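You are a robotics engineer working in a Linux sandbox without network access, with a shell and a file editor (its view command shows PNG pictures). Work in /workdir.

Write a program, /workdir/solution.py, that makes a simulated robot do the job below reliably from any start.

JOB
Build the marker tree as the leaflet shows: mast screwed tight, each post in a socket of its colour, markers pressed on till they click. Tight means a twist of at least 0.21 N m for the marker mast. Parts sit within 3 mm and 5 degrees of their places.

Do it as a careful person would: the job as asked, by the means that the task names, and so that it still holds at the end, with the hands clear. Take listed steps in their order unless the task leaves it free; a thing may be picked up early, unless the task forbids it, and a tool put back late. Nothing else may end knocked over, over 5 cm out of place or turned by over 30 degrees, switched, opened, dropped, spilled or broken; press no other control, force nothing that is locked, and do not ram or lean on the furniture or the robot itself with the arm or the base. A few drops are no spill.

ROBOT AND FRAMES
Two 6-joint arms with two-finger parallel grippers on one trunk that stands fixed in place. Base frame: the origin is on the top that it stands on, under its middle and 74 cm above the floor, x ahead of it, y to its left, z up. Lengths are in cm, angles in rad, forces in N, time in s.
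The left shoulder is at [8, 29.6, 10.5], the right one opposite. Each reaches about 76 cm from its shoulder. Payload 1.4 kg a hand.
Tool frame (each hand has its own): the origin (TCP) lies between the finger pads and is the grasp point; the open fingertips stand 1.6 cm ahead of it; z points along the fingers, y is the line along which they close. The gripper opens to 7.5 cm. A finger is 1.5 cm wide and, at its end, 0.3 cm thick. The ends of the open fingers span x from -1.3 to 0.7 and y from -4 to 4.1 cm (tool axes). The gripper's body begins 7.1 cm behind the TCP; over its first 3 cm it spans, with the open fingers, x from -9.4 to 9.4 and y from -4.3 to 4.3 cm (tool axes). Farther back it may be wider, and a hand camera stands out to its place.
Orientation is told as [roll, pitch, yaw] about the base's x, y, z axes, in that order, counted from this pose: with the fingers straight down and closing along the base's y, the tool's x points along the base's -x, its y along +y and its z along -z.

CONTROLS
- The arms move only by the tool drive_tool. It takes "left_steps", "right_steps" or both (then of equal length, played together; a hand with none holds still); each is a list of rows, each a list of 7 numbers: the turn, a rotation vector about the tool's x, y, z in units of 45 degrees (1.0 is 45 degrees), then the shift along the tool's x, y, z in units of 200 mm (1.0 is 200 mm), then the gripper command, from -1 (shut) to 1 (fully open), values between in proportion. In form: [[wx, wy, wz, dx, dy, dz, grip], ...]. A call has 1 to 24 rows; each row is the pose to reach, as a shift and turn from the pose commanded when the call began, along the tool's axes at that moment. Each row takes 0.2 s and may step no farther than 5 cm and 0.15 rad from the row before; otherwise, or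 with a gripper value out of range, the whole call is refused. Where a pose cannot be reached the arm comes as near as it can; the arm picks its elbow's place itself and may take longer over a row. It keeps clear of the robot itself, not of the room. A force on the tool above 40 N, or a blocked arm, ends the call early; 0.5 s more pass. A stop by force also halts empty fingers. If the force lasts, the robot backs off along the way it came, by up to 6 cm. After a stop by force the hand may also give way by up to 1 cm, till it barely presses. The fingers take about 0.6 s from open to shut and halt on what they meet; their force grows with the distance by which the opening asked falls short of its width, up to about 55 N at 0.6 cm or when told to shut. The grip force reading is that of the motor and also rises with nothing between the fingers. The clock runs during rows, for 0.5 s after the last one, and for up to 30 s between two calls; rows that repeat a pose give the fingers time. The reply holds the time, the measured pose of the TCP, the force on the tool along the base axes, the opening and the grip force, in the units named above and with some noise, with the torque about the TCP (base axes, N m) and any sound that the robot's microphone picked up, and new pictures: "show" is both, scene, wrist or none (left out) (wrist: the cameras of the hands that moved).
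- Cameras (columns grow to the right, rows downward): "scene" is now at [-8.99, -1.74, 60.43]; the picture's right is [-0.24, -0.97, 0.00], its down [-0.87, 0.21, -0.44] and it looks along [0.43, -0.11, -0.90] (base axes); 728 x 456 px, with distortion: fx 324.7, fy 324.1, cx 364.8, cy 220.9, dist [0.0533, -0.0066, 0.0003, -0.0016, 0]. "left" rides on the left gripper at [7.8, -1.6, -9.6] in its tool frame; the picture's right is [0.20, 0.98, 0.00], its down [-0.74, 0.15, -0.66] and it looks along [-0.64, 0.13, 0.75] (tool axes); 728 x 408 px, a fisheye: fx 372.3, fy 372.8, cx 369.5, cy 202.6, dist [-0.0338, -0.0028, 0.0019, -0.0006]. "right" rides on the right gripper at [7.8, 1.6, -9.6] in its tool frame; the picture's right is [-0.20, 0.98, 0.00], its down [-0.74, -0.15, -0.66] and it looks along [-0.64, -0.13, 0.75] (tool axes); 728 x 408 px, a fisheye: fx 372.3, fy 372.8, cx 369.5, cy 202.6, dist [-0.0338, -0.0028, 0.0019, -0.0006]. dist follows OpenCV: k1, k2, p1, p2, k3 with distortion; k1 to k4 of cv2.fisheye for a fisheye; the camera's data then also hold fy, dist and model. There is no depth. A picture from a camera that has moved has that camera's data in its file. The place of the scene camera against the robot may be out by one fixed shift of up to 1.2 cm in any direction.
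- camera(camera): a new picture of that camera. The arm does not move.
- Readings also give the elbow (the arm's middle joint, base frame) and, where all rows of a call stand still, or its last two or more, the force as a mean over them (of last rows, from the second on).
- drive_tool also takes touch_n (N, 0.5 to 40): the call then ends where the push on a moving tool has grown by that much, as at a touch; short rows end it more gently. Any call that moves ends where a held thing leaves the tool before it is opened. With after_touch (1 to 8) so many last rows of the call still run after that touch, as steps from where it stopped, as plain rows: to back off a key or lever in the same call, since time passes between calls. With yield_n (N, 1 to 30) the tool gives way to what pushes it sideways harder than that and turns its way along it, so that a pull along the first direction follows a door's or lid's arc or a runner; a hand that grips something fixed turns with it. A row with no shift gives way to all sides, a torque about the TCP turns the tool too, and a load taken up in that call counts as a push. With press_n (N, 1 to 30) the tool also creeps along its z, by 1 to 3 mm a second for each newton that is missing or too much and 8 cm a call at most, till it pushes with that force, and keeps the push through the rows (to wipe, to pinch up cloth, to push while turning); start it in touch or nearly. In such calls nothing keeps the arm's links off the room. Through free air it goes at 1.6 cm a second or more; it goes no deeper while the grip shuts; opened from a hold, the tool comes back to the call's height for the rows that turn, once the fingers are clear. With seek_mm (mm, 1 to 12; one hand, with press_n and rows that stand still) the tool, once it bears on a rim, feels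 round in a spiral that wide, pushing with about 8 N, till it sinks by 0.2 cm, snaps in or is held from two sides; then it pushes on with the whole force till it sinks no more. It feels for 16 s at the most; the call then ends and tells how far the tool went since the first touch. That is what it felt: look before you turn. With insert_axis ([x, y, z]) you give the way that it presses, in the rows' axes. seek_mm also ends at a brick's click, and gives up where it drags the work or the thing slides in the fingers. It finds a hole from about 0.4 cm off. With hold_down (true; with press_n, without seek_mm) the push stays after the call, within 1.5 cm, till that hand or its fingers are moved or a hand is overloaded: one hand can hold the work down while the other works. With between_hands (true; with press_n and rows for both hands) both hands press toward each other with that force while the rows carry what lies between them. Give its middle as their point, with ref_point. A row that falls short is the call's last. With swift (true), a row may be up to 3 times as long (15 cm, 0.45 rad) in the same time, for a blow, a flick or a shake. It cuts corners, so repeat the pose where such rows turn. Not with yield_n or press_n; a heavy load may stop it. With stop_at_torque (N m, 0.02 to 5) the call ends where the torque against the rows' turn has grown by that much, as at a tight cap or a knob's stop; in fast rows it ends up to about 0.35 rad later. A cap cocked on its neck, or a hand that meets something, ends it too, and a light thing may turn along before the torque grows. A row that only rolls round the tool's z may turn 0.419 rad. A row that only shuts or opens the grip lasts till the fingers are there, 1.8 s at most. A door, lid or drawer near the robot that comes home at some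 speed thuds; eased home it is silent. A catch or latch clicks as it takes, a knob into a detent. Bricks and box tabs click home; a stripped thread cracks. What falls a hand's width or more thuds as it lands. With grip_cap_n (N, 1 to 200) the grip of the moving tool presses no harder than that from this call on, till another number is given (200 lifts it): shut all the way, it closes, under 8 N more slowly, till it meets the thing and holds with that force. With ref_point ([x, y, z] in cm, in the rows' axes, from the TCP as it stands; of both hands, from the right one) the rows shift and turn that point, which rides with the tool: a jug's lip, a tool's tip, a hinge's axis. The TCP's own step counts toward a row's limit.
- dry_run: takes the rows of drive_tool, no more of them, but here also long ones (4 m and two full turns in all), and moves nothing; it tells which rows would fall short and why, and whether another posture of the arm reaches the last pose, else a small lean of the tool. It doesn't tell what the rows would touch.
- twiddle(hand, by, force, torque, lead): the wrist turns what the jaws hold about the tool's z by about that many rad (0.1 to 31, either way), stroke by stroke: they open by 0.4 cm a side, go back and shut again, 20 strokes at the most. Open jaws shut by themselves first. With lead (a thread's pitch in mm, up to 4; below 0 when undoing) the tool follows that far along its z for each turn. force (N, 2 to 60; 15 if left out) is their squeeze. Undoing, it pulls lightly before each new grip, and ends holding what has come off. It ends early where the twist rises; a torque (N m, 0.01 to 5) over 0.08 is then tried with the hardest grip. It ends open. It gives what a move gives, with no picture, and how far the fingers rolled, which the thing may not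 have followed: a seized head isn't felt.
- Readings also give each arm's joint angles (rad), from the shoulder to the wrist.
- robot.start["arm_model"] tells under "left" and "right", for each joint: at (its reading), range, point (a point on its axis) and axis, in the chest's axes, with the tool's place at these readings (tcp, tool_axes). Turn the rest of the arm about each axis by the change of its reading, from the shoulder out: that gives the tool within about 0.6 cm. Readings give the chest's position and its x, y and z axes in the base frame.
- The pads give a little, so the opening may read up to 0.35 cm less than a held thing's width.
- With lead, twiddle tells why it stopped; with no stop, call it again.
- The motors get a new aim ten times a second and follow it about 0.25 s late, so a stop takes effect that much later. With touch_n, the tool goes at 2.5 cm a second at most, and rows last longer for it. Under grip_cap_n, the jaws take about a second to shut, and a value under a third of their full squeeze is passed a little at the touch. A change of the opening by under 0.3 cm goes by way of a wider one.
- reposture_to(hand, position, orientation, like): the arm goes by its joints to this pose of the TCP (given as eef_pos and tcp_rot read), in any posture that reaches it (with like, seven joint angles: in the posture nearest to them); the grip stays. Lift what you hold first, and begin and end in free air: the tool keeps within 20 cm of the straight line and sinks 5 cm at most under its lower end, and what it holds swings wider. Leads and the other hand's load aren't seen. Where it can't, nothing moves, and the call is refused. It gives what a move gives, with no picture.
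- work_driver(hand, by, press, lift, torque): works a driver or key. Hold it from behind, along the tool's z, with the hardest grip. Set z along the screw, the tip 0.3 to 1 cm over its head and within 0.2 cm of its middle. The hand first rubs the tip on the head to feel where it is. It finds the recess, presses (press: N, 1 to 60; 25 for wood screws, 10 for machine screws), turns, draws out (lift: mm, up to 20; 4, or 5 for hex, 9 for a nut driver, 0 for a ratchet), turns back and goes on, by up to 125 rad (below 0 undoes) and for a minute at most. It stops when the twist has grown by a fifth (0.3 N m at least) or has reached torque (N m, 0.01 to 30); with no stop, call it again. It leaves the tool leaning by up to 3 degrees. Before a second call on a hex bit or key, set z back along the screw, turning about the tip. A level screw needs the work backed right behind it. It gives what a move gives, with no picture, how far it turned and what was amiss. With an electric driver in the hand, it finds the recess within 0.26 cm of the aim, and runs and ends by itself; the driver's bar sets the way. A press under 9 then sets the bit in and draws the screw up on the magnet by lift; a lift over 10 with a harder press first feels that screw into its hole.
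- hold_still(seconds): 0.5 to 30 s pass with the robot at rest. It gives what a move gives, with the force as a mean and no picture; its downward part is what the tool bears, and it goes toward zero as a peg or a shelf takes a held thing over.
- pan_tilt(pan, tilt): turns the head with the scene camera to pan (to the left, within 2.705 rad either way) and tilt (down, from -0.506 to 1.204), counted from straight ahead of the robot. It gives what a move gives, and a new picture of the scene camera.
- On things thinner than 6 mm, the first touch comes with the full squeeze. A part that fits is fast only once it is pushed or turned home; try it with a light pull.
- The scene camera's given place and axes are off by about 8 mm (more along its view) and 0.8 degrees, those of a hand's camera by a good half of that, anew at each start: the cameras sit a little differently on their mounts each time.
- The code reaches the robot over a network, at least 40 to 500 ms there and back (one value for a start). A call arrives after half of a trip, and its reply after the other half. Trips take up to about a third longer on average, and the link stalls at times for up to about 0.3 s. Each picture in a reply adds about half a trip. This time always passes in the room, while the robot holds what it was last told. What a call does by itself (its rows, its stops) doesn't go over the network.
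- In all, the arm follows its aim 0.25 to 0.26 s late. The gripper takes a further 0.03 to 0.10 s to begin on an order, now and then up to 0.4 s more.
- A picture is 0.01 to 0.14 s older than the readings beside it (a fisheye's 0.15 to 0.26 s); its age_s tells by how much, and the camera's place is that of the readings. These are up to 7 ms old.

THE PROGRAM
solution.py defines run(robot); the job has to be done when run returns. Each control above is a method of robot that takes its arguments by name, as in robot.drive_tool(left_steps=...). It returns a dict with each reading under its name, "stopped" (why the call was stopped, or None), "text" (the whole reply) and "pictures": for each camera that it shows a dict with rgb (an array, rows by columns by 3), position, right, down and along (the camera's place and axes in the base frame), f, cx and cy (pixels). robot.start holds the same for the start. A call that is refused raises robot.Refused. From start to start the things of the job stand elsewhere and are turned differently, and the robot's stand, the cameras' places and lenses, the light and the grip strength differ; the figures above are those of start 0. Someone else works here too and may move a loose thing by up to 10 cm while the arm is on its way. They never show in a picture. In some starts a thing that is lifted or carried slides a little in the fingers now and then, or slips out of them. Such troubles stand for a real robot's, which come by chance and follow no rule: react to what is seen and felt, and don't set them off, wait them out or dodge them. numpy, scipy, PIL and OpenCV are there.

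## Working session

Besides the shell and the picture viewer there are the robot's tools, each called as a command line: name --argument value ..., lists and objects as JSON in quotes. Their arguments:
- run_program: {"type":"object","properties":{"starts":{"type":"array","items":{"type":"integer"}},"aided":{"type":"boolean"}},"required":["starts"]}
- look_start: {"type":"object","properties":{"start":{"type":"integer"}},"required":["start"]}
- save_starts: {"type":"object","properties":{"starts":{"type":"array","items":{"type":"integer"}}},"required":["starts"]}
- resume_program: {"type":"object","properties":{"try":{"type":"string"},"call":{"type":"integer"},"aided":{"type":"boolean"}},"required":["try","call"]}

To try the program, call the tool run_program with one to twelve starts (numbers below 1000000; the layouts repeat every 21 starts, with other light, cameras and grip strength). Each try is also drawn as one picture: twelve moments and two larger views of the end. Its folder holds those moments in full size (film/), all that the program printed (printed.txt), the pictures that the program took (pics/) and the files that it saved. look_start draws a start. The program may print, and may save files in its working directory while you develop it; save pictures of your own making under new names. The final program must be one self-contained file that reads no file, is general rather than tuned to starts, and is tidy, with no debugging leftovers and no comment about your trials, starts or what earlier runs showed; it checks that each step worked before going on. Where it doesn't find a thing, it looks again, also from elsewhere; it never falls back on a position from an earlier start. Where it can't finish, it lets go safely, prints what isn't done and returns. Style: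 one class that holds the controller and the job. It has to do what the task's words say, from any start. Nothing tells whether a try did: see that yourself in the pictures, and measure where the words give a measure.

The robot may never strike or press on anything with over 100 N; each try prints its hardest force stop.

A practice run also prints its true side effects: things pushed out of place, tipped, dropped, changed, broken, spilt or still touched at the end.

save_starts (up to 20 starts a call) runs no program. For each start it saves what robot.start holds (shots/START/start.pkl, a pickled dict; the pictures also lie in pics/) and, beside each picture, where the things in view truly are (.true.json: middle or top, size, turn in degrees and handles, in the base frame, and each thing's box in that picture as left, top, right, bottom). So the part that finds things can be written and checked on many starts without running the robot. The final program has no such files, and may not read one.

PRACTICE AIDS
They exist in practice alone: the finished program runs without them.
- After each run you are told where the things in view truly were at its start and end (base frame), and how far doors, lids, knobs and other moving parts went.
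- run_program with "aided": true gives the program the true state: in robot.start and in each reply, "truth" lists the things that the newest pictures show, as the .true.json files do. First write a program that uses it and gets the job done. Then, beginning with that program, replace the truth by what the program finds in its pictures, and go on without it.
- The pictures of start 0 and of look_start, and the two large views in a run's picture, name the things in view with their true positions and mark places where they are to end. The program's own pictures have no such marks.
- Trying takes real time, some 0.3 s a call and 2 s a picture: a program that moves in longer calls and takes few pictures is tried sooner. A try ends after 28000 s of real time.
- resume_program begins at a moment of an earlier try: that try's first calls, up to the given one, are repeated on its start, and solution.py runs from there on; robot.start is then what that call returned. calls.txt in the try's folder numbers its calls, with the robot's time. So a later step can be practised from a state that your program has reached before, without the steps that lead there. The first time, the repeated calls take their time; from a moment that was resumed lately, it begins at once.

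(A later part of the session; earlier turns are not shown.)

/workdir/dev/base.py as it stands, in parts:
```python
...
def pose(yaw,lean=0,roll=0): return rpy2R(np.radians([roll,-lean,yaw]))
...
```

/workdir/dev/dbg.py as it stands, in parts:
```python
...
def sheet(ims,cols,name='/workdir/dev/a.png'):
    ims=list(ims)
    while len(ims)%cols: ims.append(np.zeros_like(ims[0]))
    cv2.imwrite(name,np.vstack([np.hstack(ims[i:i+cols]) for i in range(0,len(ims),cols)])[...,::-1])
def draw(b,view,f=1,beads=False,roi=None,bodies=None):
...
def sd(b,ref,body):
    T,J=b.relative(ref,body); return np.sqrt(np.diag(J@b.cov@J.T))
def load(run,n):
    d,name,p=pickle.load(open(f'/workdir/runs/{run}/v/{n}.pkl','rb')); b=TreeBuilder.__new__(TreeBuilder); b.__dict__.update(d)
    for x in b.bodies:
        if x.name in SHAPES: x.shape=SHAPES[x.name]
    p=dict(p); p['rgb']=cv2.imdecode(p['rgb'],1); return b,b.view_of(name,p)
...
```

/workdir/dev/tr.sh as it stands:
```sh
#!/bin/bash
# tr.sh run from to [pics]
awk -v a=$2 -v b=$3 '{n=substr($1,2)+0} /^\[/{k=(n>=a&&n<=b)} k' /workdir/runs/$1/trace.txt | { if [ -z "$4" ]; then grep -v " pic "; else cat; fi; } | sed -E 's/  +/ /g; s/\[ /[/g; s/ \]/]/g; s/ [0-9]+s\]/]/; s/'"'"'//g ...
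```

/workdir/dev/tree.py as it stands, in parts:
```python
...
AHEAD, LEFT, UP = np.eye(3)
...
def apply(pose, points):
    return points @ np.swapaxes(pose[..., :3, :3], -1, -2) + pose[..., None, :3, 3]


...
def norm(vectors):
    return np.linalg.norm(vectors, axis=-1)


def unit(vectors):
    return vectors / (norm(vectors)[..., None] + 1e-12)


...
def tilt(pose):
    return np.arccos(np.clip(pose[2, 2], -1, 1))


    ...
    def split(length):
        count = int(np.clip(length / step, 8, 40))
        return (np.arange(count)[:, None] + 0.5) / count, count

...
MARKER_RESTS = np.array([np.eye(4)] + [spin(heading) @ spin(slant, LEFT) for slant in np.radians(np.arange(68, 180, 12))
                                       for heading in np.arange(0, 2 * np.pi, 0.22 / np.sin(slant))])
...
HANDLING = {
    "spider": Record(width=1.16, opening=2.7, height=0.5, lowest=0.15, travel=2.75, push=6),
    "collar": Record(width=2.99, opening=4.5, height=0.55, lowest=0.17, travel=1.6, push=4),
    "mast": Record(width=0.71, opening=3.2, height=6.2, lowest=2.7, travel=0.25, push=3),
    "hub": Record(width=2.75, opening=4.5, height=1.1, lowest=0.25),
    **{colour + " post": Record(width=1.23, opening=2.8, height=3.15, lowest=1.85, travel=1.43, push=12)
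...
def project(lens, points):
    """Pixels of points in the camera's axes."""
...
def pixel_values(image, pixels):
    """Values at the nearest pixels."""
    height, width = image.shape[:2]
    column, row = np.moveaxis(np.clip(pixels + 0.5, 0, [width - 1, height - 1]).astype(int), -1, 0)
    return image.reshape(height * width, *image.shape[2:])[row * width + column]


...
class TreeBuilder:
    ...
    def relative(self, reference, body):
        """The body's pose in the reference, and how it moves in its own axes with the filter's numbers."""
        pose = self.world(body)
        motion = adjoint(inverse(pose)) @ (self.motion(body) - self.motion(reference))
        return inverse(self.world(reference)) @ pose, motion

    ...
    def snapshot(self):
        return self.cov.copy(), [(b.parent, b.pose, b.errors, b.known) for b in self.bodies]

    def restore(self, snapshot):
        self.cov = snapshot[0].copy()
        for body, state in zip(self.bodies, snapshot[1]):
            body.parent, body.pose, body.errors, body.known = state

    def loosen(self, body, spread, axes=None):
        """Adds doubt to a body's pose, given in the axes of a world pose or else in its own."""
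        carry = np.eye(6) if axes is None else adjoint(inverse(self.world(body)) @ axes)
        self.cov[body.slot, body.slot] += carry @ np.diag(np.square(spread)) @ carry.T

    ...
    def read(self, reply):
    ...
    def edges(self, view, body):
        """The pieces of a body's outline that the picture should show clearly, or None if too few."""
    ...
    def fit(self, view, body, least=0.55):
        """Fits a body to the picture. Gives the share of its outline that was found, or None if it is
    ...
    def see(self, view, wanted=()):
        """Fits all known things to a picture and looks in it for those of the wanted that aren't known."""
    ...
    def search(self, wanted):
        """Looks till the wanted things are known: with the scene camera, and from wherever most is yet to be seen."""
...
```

```bash
cd /workdir/dev; cat > ins.py <<'E'
import sys,re
for run in sys.argv[2:]:
    part=None; L=open(f'/workdir/runs/{run}/trace.txt').read().split('\n'); out=''; inl=False; last=''
    for l in L:
        m=re.match(r'\[(\d+) (\d+)s\] ( *)(.*)',l)
        if not m: continue
        t=m[4]
        if t.startswith('mount'): part=t.split()[1]
        if not part or not re.match(sys.argv[1],part): continue
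        o=re.search(r'off \[([^\]]*)\] tilt (\S+)',t); F=re.search(r'F \[([^\]]*)\]',t)
        f=lambda o:','.join(f'{float(x)*100:.0f}' for x in o[1].split())
        if t.startswith('line_up'): inl=len(m[3]); 
        if t.startswith('held') and o and inl and len(m[3])>inl+2: last=f(o); continue
        if t.startswith('slide') and o and ('0.006' in t or 'push' in t):
            if '0.006' in t: out+=f'\n{run[4:]} {part} [{m[1]}] ({last})'
            out+=f' | {f(o)} F{float(F[1].split()[2]):.0f}'
        elif t.startswith('held') and o and float(o[1].split()[2])<1.2: out+=f' pic {f(o)} t{o[2]}'
        elif t.startswith('TEXT'): out+=' '+t[20:60]
        elif t.startswith('let_go'): out+=' OK'
    print(out)
E
python ins.py '[ryb]p' 025_start2 025_start3 025_start4 | cut -c1-150; python ins.py sm 025_start2 | cut -c1-170
```

```text
 pic 483,200,-25 t0.6
start2 rp19 [234] (3,-1,170) | -3,-4,111 F0 | -6,-8,12 F8 | -6,-9,10 F12 pic -4,-5,14 t0.1 OK
start2 rp22 [265] (-1,-4,177) | 0,-2,113 F-1 | -2,-9,4 F7 | 2,-14,2 F13 pic -1,-7,5 t0.3 OK
start2 yp21 [294] (1,-1,180) | 3,11,174 F2 | 3,10,172 F5
start2 yp21 [305] (6,3,185) | 8,7,171 F2 | 10,8,169 F5
start2 yp21 [311] (7,-4,180) | -1,-13,119 F-0 | -3,-18,29 F10 | -4,-19,26 F13 pic -5,-14,29 t0.1
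start2 yp21 [322] (6,1,187) | -2,2,127 F1 | -4,1,26 F5 | -7,1,23 F12 pic -11,3,26 t0.4
start2 yp21 [329] (2,-2,171) | -7,4,113 F-1 | -8,3,28 F8 | -8,2,25 F13 pic -11,3,27 t0.3
start2 yp21 [340] (-2,-0,177) | -7,1,128 F1 | -14,-1,71 F-0 | -12,5,25 F8 | -11,4,22 F14 pic -10,3,26 t0.2
start2 yp21 [355] (-5,4,179) | 8,3,116 F1 | 10,2,18 F6 | 9,1,15 F13 pic 8,-1,16 t0.1 OK
start2 yp24 [388] (-5,1,173) | 21,21,166 F2 | 17,19,163 F4
start2 yp24 [393] (-1,3,172) | 6,1,159 F3 | -16,-12,101 F-2 | -22,-16,36 F6 | -19,-28,16 F12 pic -17,-15,23 t1.6 OK
start2 bp20 [424] (2,2,177) | 4,-6,147 F2 | 8,-19,63 F-1 | 12,-20,20 F8 | 15,-27,16 F12 pic 12,-18,23 t0.5 OK
start2 bp23 [458] (1,4,189) | -4,-2,157 F3 | -13,-16,89 F0 | -16,-14,33 F7 | -18,-26,15 F15 pic -18,-14,-5 t0.4 OK
 pic 485,203,-2 t0.7
start3 rp19 [194] (-3,2,181) | -4,-9,110 F-1 | -6,-16,17 F7 | -1,-17,11 F11 pic 3,-12,17 t0.1 OK
start3 rp22 [219] (5,-3,176) | 5,0,127 F2 | 6,-9,4 F8 | 6,-16,-5 F12 pic 2,-5,6 t0.3 OK
start3 yp21 [258] (-5,1,177) | -2,-5,119 F-0 | 2,-8,11 F6 | 2,-12,5 F11 pic 1,-43,-5 t8.0
start3 yp21 [268] (2,5,178) | 4,-0,136 F1 | 10,-4,133 F4
start3 yp21 [276] (5,3,173) | 8,-3,136 F1 | 12,-5,133 F3
start3 yp21 [287] (-6,-4,188) | -2,2,115 F1 | 0,-1,5 F4 | -2,-7,-2 F11 pic 3,-5,12 t1.2 OK
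start3 yp24 [313] (1,-5,175) | -6,-5,116 F-0 | -6,-8,11 F6 | -3,-9,7 F10 pic -24,-24,2 t3.4
start3 yp24 [324] (-2,3,174) | 2,-8,112 F0 | -0,-7,16 F8 | -4,-10,15 F13 pic -4,-5,18 t0.5 OK
start3 bp20 [366] (-5,2,180) | -2,3,116 F-1 | 19,6,-4 F8 | 25,9,-24 F11 pic 13,-3,-6 t0.3 OK
start3 bp23 [394] (2,4,182) | -5,8,172 F4 | -5,5,171 F4
start3 bp23 [402] (3,-2,176) | 7,-4,164 F4 | 21,-22,83 F-0 | 25,-22,29 F9 | 28,-40,8 F12 pic 31,-37,9 t0.6
start3 bp23 [416] (1,4,178) | -3,8,168 F5 | -4,5,168 F6
start3 bp23 [425] (2,1,174) | 1,4,172 F5 | -1,1,170 F5
start3 bp23 [436] (-2,2,175) | -3,5,171 F4 | -5,6,168 F6
start3 bp23 [442] (6,0,176) | 11,12,171 F6 | 5,7,171 F4
start3 bp23 [454] (3,-2,173) | -3,-5,171 F6 | -2,-3,170 F5
start3 bp23 [461] (5,-3,176) | -0,2,171 F4 | 0,-0,169 F7
start3 bp23 [469] (-7,1,176) | -0,9,173 F5 | -4,2,166 F6 OK  ['heard: thud']
 pic 505,211,2 t0.5
start4 rp19 [208] (-7,-3,184) | 7,-8,121 F-0 | 10,-8,13 F7 | 12,-8,11 F13 pic 9,-6,14 t0.1 OK
start4 rp22 [248] (-1,6,182) | -0,4,135 F0 | 8,-3,63 F-1 | 9,-2,4 F6 | 10,-3,-1 F8 pic 4,-1,6 t0.2 OK
start4 yp21 [273] (6,-1,172) | 7,-3,126 F0 | 11,-4,14 F8 | 11,-5,7 F11 pic 6,-3,14 t0.1 OK
start4 yp24 [300] (-1,-1,177) | 11,4,138 F0 | 16,-1,89 F-0 | 16,0,22 F8 | 18,-0,18 F12 pic 10,2,23 t0.2 OK
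start4 bp20 [327] (6,3,176) | 6,-0,153 F2 | 20,-12,76 F0 | 19,-9,33 F6 | 25,-15,18 F13 pic 12,-10,49 t0.9
start4 bp20 [342] (1,8,185) | -3,10,170 F2 | 0,10,168 F3
start4 bp20 [350] (-5,-5,177) | -15,-0,171 F1 | -17,-4,168 F5
start4 bp20 [365] (-4,-1,179) | -10,4,171 F3 | -8,4,167 F5
start4 bp20 [377] (-1,-1,178) | -7,4,173 F4 | -5,6,170 F4
start4 bp20 [382] (1,1,177) | -3,4,174 F3 | -3,3,169 F4
start4 bp20 [395] (3,1,180) | -6,5,172 F3 | -5,3,169 F6
start4 bp20 [401] (1,6,173) | -3,17,173 F2 | -2,15,171 F4
start4 bp20 [409] (-6,0,179) | -10,3,171 F3 | -8,5,169 F5 OK  ['heard: thud']

start2 sm25 [496] (4,-1,108) | 3,5,40 F0  ['heard: snap'] | 3,-5,-3 F4 | 6,-10,-6 F8 OK
start2 sm27 [518] (6,3,105) | 8,4,38 F0  ['heard: snap'] | 4,1,1 F6 | 0,1,-1 F8 OK OK
start2 sm28 [737] (-5,3,108) | -4,11,49 F-1 | -6,21,42 F5 | -4,29,37 F10
start2 sm28 [748] (3,-1,102) | 2,7,49 F-1 | 1,26,38 F6 | -2,29,28 F8
start2 sm28 [754] (2,-5,110) | -2,-0,49 F-1 | -5,8,37 F8 | -10,28,28 F7
start2 sm28 [765] (7,2,105) | 4,1,63 F1 | 27,-7,49 F2 | 30,1,55 F8 | 41,-5,46 F12
start2 sm28 [777] (3,1,109) | 1,-0,58 F1 | 6,-14,47 F3 | 10,-9,49 F9 | 24,-11,43 F11
start2 sm28 [784] (-1,-7,111) | 2,6,58 F1 | 23,-8,46 F3 | 27,0,49 F9 | 36,-7,43 F13
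start2 sm28 [796] (-0,-1,109) | 2,11,46 F-0 | -2,20,31 F4 | -17,36,15 F6
start2 sm28 [804] (2,0,109) | -7,3,46 F0 | -3,24,34 F8 | -9,37,32 F10
start2 sm28 [810] (5,-4,108) | 1,6,47 F-1 | 4,10,40 F7 | 4,18,28 F8 OK
```

```bash
cd /workdir/dev; cat > v3.py <<'E'
# v3.py run n:x,y,z(part-local):part[:half] close-ups with and without overlay
from dbg import *
ims=[]
for a in sys.argv[1:]:
    run,n,part,z,h=a.split(':'); b,v=load(run,n); b.see(v); body=b.bodies[int(part)]; h=int(h)
    c=project(v.lens,apply(b.relative(v.camera,body)[0],float(z)*UP))[0]; x=int(np.clip(c[0]-h,0,728-2*h)); y=int(np.clip(c[1]-h,0,408-2*h)); f=int(np.ceil(200/h))
    ims+=[cv2.resize(draw(b,v,f,roi=(x,y,x+2*h,y+2*h),bodies=B),(400,400),interpolation=cv2.INTER_AREA) for B in ([],None)]
sheet(ims,4)
E
rm -f a.png; python v3.py 025_start4:84:20:0.5:50 025_start4:85:20:1.5:50 025_start4:88:20:0.5:50  025_start4:95:20:0.5:50  025_start4:98:20:0.5:50 025_start4:98:21:1.5:50
```

```text
(no output)
```

View /workdir/dev/a.png

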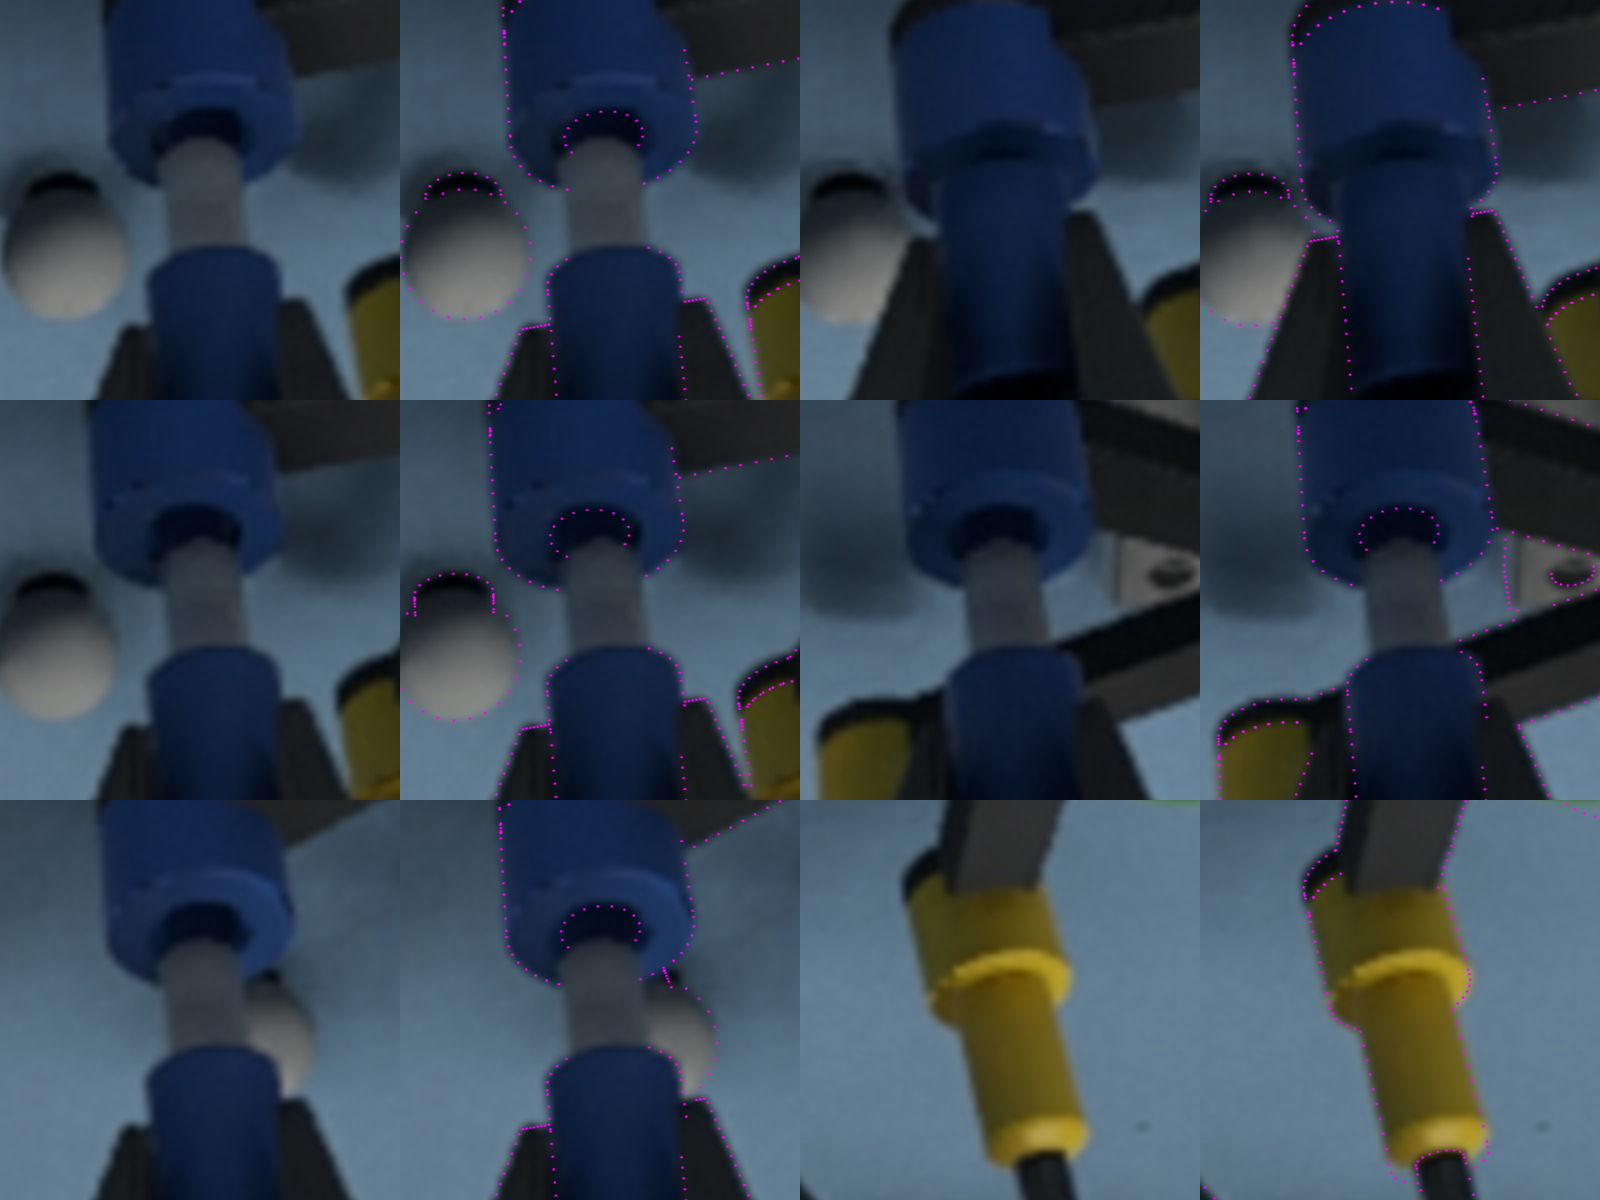

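```bash
cd /workdir/dev; cat > t12.py <<'E'
# size-based depth of held parts against the depth known from the grasp
from dbg import *
import glob,os
for run in sys.argv[1:]:
    seen=set(); out=[]
    for n in range(1,len(glob.glob(f'../runs/{run}/v/*.pkl'))+1):
        d,name,p=pickle.load(open(f'../runs/{run}/v/{n}.pkl','rb'))
        H=[h for h in d['hands'] if h.name==name and h.held is not None]
        if not H: seen=set(); continue
        if seen: continue
        seen.add(1); b,v=load(run,n); h=[x for x in b.hands if x.name==name][0]; part=h.held
        P0=b.relative(v.camera,part)[0]; s0=sd(b,v.camera,part); pt=HANDLING[part.name].height*UP; c0=apply(P0,pt)[0]
        b.loosen(part,[1,1,1,.05,.05,.0])
        for k in range(3):
            sn=b.cov.copy(); sc=b.fit(v,part,.4); b.cov=sn
        P=b.relative(v.camera,part)[0]; c=apply(P,pt)[0]
        print(run[4:],n,part.name,f'range {norm(c0):.2f} size-depth - prior {norm(c)-norm(c0):+.2f} lateral {(unit(c)-unit(c0))[:2]*norm(c0)} dtilt {np.degrees(norm(P[:3,2]-P0[:3,2])):.1f} score {sc:.2f}')
E
OMP_NUM_THREADS=1 python t12.py 025_start2 025_start3 025_start4
```

```text
start2 22 spider range 10.95 size-depth - prior +0.00 lateral [ 0.062 -0.044] dtilt 0.1 score 0.89
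start2 29 collar range 13.06 size-depth - prior -0.06 lateral [0.048 0.018] dtilt 0.4 score 0.74
start2 36 mast range 12.04 size-depth - prior -0.09 lateral [ 0.038 -0.047] dtilt 0.2 score 0.91
start2 40 mast range 12.42 size-depth - prior -0.15 lateral [-0.027  0.053] dtilt 0.7 score 0.81
start2 57 red post range 12.53 size-depth - prior -0.12 lateral [0.014 0.03 ] dtilt 0.8 score 0.73
start2 64 red post range 12.66 size-depth - prior -0.10 lateral [0.004 0.07 ] dtilt 1.2 score 0.78
start2 73 yellow post range 12.47 size-depth - prior -0.29 lateral [0.08  0.036] dtilt 3.1 score 0.68
start2 96 yellow post range 12.61 size-depth - prior -0.27 lateral [-0.021 -0.143] dtilt 2.9 score 0.63
start2 106 blue post range 12.63 size-depth - prior +0.09 lateral [-0.016 -0.196] dtilt 12.3 score 0.89
start2 114 blue post range 12.72 size-depth - prior -0.50 lateral [0.135 0.008] dtilt 5.9 score 0.95
start2 122 small marker range 12.85 size-depth - prior +0.13 lateral [-0.047  0.048] dtilt 0.0 score 0.89
start2 130 small marker range 12.93 size-depth - prior +0.01 lateral [0.056 0.002] dtilt 2.6 score 0.92
start2 136 small marker range 12.93 size-depth - prior +0.00 lateral [0. 0.] dtilt 0.0 score 0.21
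start2 209 small marker range 12.88 size-depth - prior +0.17 lateral [0.082 0.12 ] dtilt 0.0 score 0.77
start3 17 spider range 11.27 size-depth - prior -0.08 lateral [-0.029 -0.085] dtilt 0.2 score 0.88
start3 24 collar range 13.37 size-depth - prior -0.09 lateral [-0.02   0.034] dtilt 1.1 score 0.72
start3 31 mast range 12.67 size-depth - prior -0.11 lateral [-0.123  0.011] dtilt 1.4 score 0.66
start3 47 red post range 12.85 size-depth - prior -0.23 lateral [-0.013 -0.002] dtilt 1.4 score 0.84
start3 55 red post range 12.89 size-depth - prior -0.09 lateral [-0.063  0.014] dtilt 1.6 score 0.82
start3 62 yellow post range 12.73 size-depth - prior -0.19 lateral [ 0.025 -0.019] dtilt 1.5 score 0.67
start3 77 yellow post range 12.74 size-depth - prior -0.32 lateral [-0.071 -0.004] dtilt 2.4 score 0.65
start3 87 blue post range 12.15 size-depth - prior -0.46 lateral [-0.028  0.005] dtilt 3.8 score 0.88
start3 97 blue post range 12.85 size-depth - prior -0.65 lateral [-0.023  0.026] dtilt 5.2 score 0.85
start4 17 spider range 10.91 size-depth - prior -0.02 lateral [ 0.008 -0.015] dtilt 0.1 score 0.89
start4 27 collar range 13.26 size-depth - prior +0.19 lateral [0.013 0.007] dtilt 2.6 score 0.69
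start4 34 mast range 12.49 size-depth - prior -0.13 lateral [-0.045  0.01 ] dtilt 0.3 score 0.91
start4 50 red post range 13.32 size-depth - prior +0.29 lateral [0.058 0.064] dtilt 2.2 score 0.61
start4 57 red post range 13.27 size-depth - prior +0.07 lateral [-0.058  0.078] dtilt 1.1 score 0.68
start4 67 yellow post range 13.28 size-depth - prior -0.03 lateral [-0.061  0.009] dtilt 0.4 score 0.37
start4 74 yellow post range 13.31 size-depth - prior +0.03 lateral [ 0.01  -0.028] dtilt 0.8 score 0.74
start4 82 blue post range 13.34 size-depth - prior -0.52 lateral [-0.003  0.023] dtilt 5.2 score 0.92
```

```bash
cd /workdir/dev; rm -f a.png; python v3.py 025_start3:97:23:4:170 025_start3:62:21:3.5:150 025_start4:82:20:4:170 025_start4:50:19:3:130 2>&1 | tail -3; python - <<'E'
import cv2
a=cv2.imread('a.png'); print(a.shape)
E
```

```text
(800, 1600, 3)
```

View /workdir/dev/a.png

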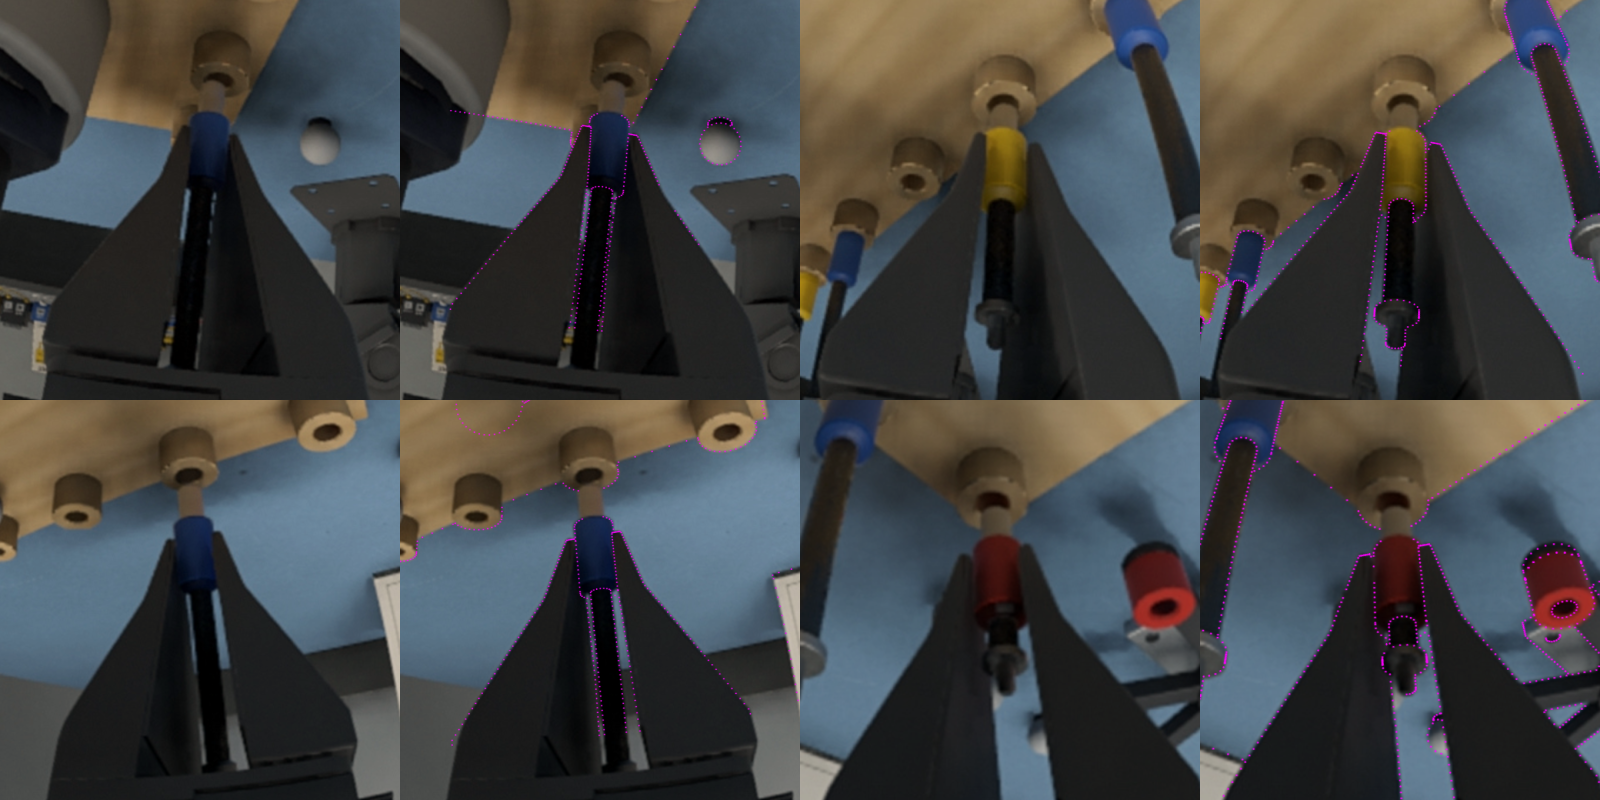

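```bash
cd /workdir/dev; ./tr.sh 025_start2 521 575 1 | grep -v "slide\|travel\|->" | cut -c1-150 | head -60; grep -n "pic" ../runs/025_start2/trace.txt | awk '$0~/\[(73[0-9]|74[0-9]) /' | cut -c1-120
```

```text
[521] let_go righ
[523] confirm sm27
[524] pic 133 right fing:94 base:40 rack:93 spid:96 mast:96 coll:99 rp19:89 bp20:87 yp21:83 rp22:78 bp23:90 yp24:91 lm18:87 sm25:99 sm26:79 sm27:99 sm
[524] CHECKPOINT sm27 call 524
[524] mount sm28
[524] plan sm28 relay 3.5 right z [-0.14 0.32 -0.94] x [-0.81 0.5 0.29] cpu 0.4
[524] pick sm28 .
[524] grasp righ sm28 . [-0.7 -0.19 1.83]
[527] pic 134 right fing:94 base:32 rack:90 spid:97 rp19:77 bp20:90 yp24:84 sm25:99 sm26:76 sm28:81 sm29:94 sm30:90
[530] pic 135 right fing:79 base:29 rack:93 spid:94 coll:90 rp19:79 yp24:70 sm25:99 sm26:78 sm28:88 sm29:99 sm30:92
[534] pic 136 right sm28:62 fing:87 base:38 rack:88 spid:95 rp19:84 yp24:71 sm25:96 sm26:84 sm29:94 sm30:93
[534] held [0.84 0.01 1.82] [-0.72 0. -0.69] 
[534] put_down righ
[534] plan sm28 direct 1.1 right z [0.18 -0.1 -0.98] x [-0.85 0.49 -0.21] cpu 0.1
[537] let_go righ
[540] pic 137 right fing:77 rack:91 sm26:54 sm28:23
[540] plan sm28 relay 0.8 right z [0.18 -0.1 -0.98] x [-0.85 0.49 -0.21] cpu 0.1
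[540] plan sm28 direct 1.1 right z [0.18 -0.1 -0.98] x [-0.85 0.49 -0.21] cpu 0.1
[540] pick sm28 .
[540] grasp righ sm28 . [-0.33 -0.19 1.9]
[542] pic 138 right fing:89 rack:86 sm26:58 sm28:57 sm29:99 sm30:99
[545] pic 139 right fing:90 rack:88 sm26:57 sm28:35 sm29:99 sm30:99
[545] RAISE the small marker isnt between the fingers
[545] recover
[546] mount sm28
[546] plan sm28 relay 1.4 right z [-0.15 -0.15 -0.98] x [0.69 0.69 -0.21] cpu 0.1
[546] plan sm28 direct 1.7 right z [0.35 -0.35 -0.87] x [-0.61 0.61 -0.5] cpu 0.1
[546] pick sm28 .
[546] grasp righ sm28 . [-0.69 -0.18 1.91]
[548] pic 140 right fing:77 rack:87 sm26:63 sm28:25
[548] RAISE the small marker isnt where it was
[548] recover
[549] mount sm28
[549] search (sm28)
[551] pic 141 scene base:70 rack:98 spid:96 mast:96 rp19:92 bp20:97 yp21:97 rp22:94 bp23:95 yp24:92 lm18:99 sm25:99 sm26:95 sm27:89 sm29:99 sm30:99
[553] pic 142 right fing:80 base:53 rack:94 spid:97 mast:89 coll:76 rp19:82 bp20:93 yp21:93 rp22:86 bp23:92 yp24:89 sm25:77 sm26:54 sm27:93 sm29:90
[555] pic 143 left fing:67 base:63 rack:97 spid:95 mast:90 coll:76 rp19:82 bp20:93 yp21:94 rp22:99 bp23:93 yp24:93 sm26:99 sm27:82 sm29:99 sm30:99
[555] found sm28 [25.42 -45.13 -0.] 0.70 tilt 0
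[555] plan sm28 relay 1.4 right z [-0.12 -0.17 -0.98] x [0.56 0.8 -0.21] cpu 0.1
[555] plan sm28 direct 1.7 right z [-0.12 -0.17 -0.98] x [0.56 0.8 -0.21] cpu 0.1
[555] pick sm28 .
[555] grasp righ sm28 . [0. 0.38 1.9]
[559] pic 144 right fing:80 sm28:57
[562] pic 145 right fing:84 sm28:20
[562] RAISE the small marker isnt between the fingers
[562] recover
[563] mount sm28
[563] plan sm28 relay 1.6 right z [0.12 0.17 -0.98] x [-0.56 -0.8 -0.21] cpu 0.1
[563] plan sm28 direct 1.9 right z [0.22 0.31 -0.93] x [-0.53 -0.76 -0.37] cpu 0.1
[563] pick sm28 .
[563] grasp righ sm28 . [-0. -0.56 1.93]
[566] pic 146 right fing:93 base:94 rack:82 spid:97 rp19:79 rp22:80 bp23:76 lm18:89 sm25:83 sm26:35 sm27:63 sm28:54 sm29:99
[569] pic 147 right fing:92 base:76 rack:88 spid:94 rp22:61 bp23:77 lm18:79 sm26:30 sm27:53 sm28:30
[569] RAISE the small marker isnt between the fingers
[569] recover
[570] mount sm28
[570] plan sm28 relay 1.9 right z [-0.21 0.02 -0.98] x [-0.97 0.09 0.21] cpu 0.1
[570] plan sm28 direct 2.3 right z [0.49 0.09 -0.87] x [-0.85 -0.15 -0.5] cpu 0.1
[570] pick sm28 .
[570] grasp righ sm28 . [-0.51 -0.51 1.91]
990:[732 2073s]     pic 209 right sm28:76 fing:91 rack:83
996:[734 2080s]     pic 210 right sm28:74 fing:93 base:74 spid:94 mast:81 coll:43 yp21:93 rp22:99 bp23:83 yp24:91 sm27:9
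1000:[736 2085s]       pic 211 right sm28:67 fing:93 base:70 spid:95 mast:78 coll:22 yp21:93 rp22:99 bp23:81 yp24:90 sm2
1009:[743 2104s]       pic 212 right sm28:71 fing:93 base:67 spid:94 mast:82 coll:33 yp21:81 rp22:94 bp23:82 yp24:84 sm2
1014:[747 2115s]       pic 213 right sm28:70 fing:94 base:66 spid:95 mast:87 coll:27 yp21:82 rp22:93 bp23:83 yp24:90 sm2
```

```bash
cd /workdir/dev; rm -f a.png; R=025_start2; python v3.py $R:134:28:1:40 $R:135:28:1:50 $R:136:28:1:50 $R:137:28:1:50 $R:139:28:1:50 $R:211:28:0:60 $R:132:27:0:60  $R:125:25:0:60 2>&1 | tail -3
```

```text
(no output)
```

View /workdir/dev/a.png

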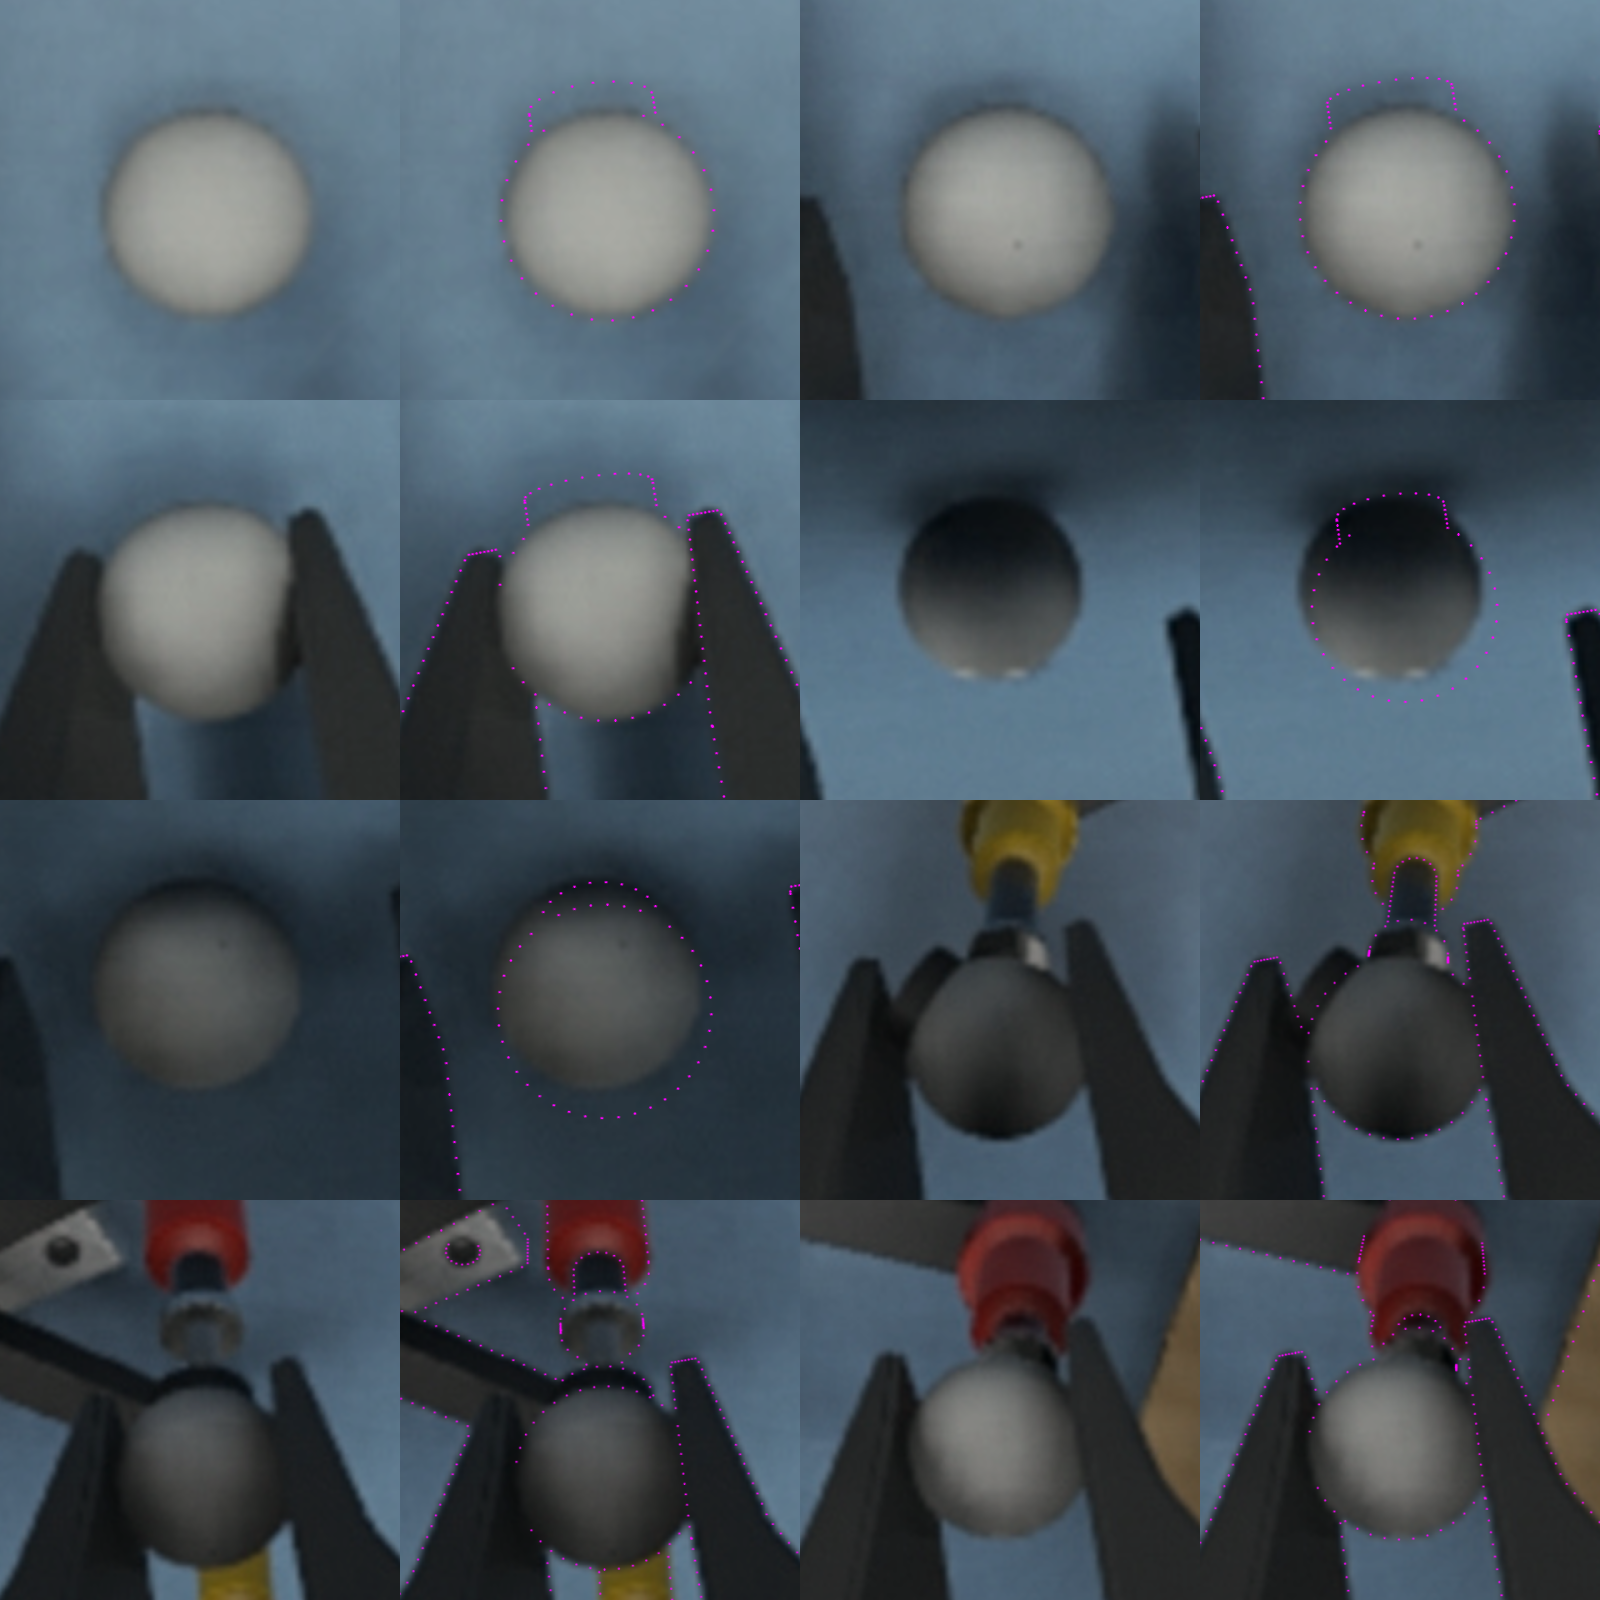

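```bash
cd /workdir/dev; cat > t13.py <<'E'
from dbg import *
b,v=load('025_start2',137); m=b.bodies[28]; print(m.pose[:3,3],np.degrees(tilt(m.pose)),sd(b,v.camera,m),sd(b,None,m))
e=b.edges(v,m); print(len(e.pixels))
ex=(e.normals[:,:,None]*e.contrasts[:,None]).reshape(-1,6)
for dy in range(-8,3,1): print(dy,' '.join(f"{np.clip(np.einsum('nc,nc->n',pixel_values(v.slopes,e.pixels+[dx,dy]),ex),-4,8).mean():4.1f}" for dx in range(-7,4)))
for k in range(3):
    s=b.snapshot(); print(b.fit(v,m,.2), project(v.lens,apply(b.relative(v.camera,m)[0],1.075*UP))); b.restore(s)
print(project(v.lens,apply(b.relative(v.camera,m)[0],1.075*UP)))
c=project(v.lens,apply(b.relative(v.camera,m)[0],1.075*UP))[0].astype(int)
print(v.image[c[1]-34:c[1]+30:4,c[0]-3].astype(int).tolist())
for n in range(1,136):
    d,name,p=pickle.load(open(f'../runs/025_start2/v/{n}.pkl','rb')); f=d['bodies'][28].foot
    if n==1 or (f!=f0).any(): print(n-1,f'up {f[0]:.0f} best {f.max():.0f} tilt {np.degrees(tilt(MARKER_RESTS[f.argmax()])):.0f}',end=' | ')
    f0=f
E
OMP_NUM_THREADS=1 python t13.py | cut -c1-900
```

```text
[ 25.617 -45.655   0.   ] 0.0 [0.338 0.39  0.046 0.003 0.003 0.006] [0.3   0.3   0.015 0.003 0.003 0.   ]
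52
-8  2.0  2.4  2.7  2.9  3.0  2.8  2.6  2.2  1.9  1.6  1.4
-7  2.4  2.9  3.4  3.7  3.8  3.6  3.3  2.9  2.4  2.1  1.7
-6  2.7  3.3  4.0  4.4  4.6  4.4  4.0  3.4  2.9  2.5  2.0
-5  2.9  3.5  4.3  4.9  5.1  4.9  4.4  3.9  3.3  2.8  2.3
-4  2.9  3.6  4.3  5.0  5.2  5.1  4.7  4.1  3.6  3.0  2.5
-3  2.8  3.5  4.2  4.8  5.1  5.0  4.7  4.2  3.8  3.4  2.8
-2  2.8  3.3  4.0  4.6  4.9  4.9  4.7  4.4  4.0  3.4  2.8
-1  2.8  3.3  3.9  4.4  4.7  4.9  4.7  4.4  3.9  3.3  2.7
0  2.9  3.3  3.7  4.2  4.6  4.7  4.6  4.2  3.8  3.3  2.8
1  2.8  3.2  3.5  4.0  4.3  4.3  4.3  4.0  3.7  3.3  2.9
2  2.8  3.1  3.5  3.8  3.9  4.0  3.9  3.7  3.5  3.3  3.1
0.25739775959936745 [[364.197 147.595]]
0.277712252956132 [[364.203 147.61 ]]
0.25743987221300374 [[364.201 147.604]]
[[366.862 146.057]]
[[36, 47, 55], [27, 36, 43], [12, 18, 21], [10, 15, 18], [11, 18, 20], [15, 21, 26], [25, 31, 33], [32, 38, 40], [50, 55, 57], [60, 65, 66], [74, 79, 79], [84, 88, 88], [95, 97, 95], [96, 110, 120], [92, 121, 141], [93, 123, 142]]
0 up 0 best 0 tilt 0 | 4 up 0 best 0 tilt 0 | 5 up 1 best 1 tilt 0 | 6 up 1 best 1 tilt 0 | 7 up 8 best 8 tilt 0 | 8 up 12 best 12 tilt 0 | 9 up 15 best 15 tilt 0 | 10 up 16 best 16 tilt 0 | 13 up 21 best 21 tilt 0 | 15 up 22 best 22 tilt 0 | 18 up 37 best 37 tilt 0 | 19 up 37 best 37 tilt 0 | 30 up 54 best 54 tilt 0 | 31 up 74 best 74 tilt 0 | 32 up 95 best 98 tilt 68 | 33 up 113 best 132 tilt 68 | 37 up 115 best 128 tilt 68 | 49 up 115 best 115 tilt 0 | 65 up 124 best 127 tilt 68 | 66 up 130 best 141 tilt 68 | 67 up 136 best 152 tilt 68 | 70 up 153 best 177 tilt 68 | 82 up 153 best 168 tilt 68 | 83 up 151 best 151 tilt 0 | 84 up 151 best 151 tilt 0 | 85 up 150 best 150 tilt 0 | 86 up 149 best 149 tilt 0 | 87 up 148 best 148 tilt 0 | 88 up 148 best 148 tilt 0 | 89 up 148 best 148 tilt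 0 | 97 up 168 best 168 tilt 0 | 98 up 190 best 190 tilt 0 | 99 up 211 best 211 tilt 0 | 100 up 230 best
```

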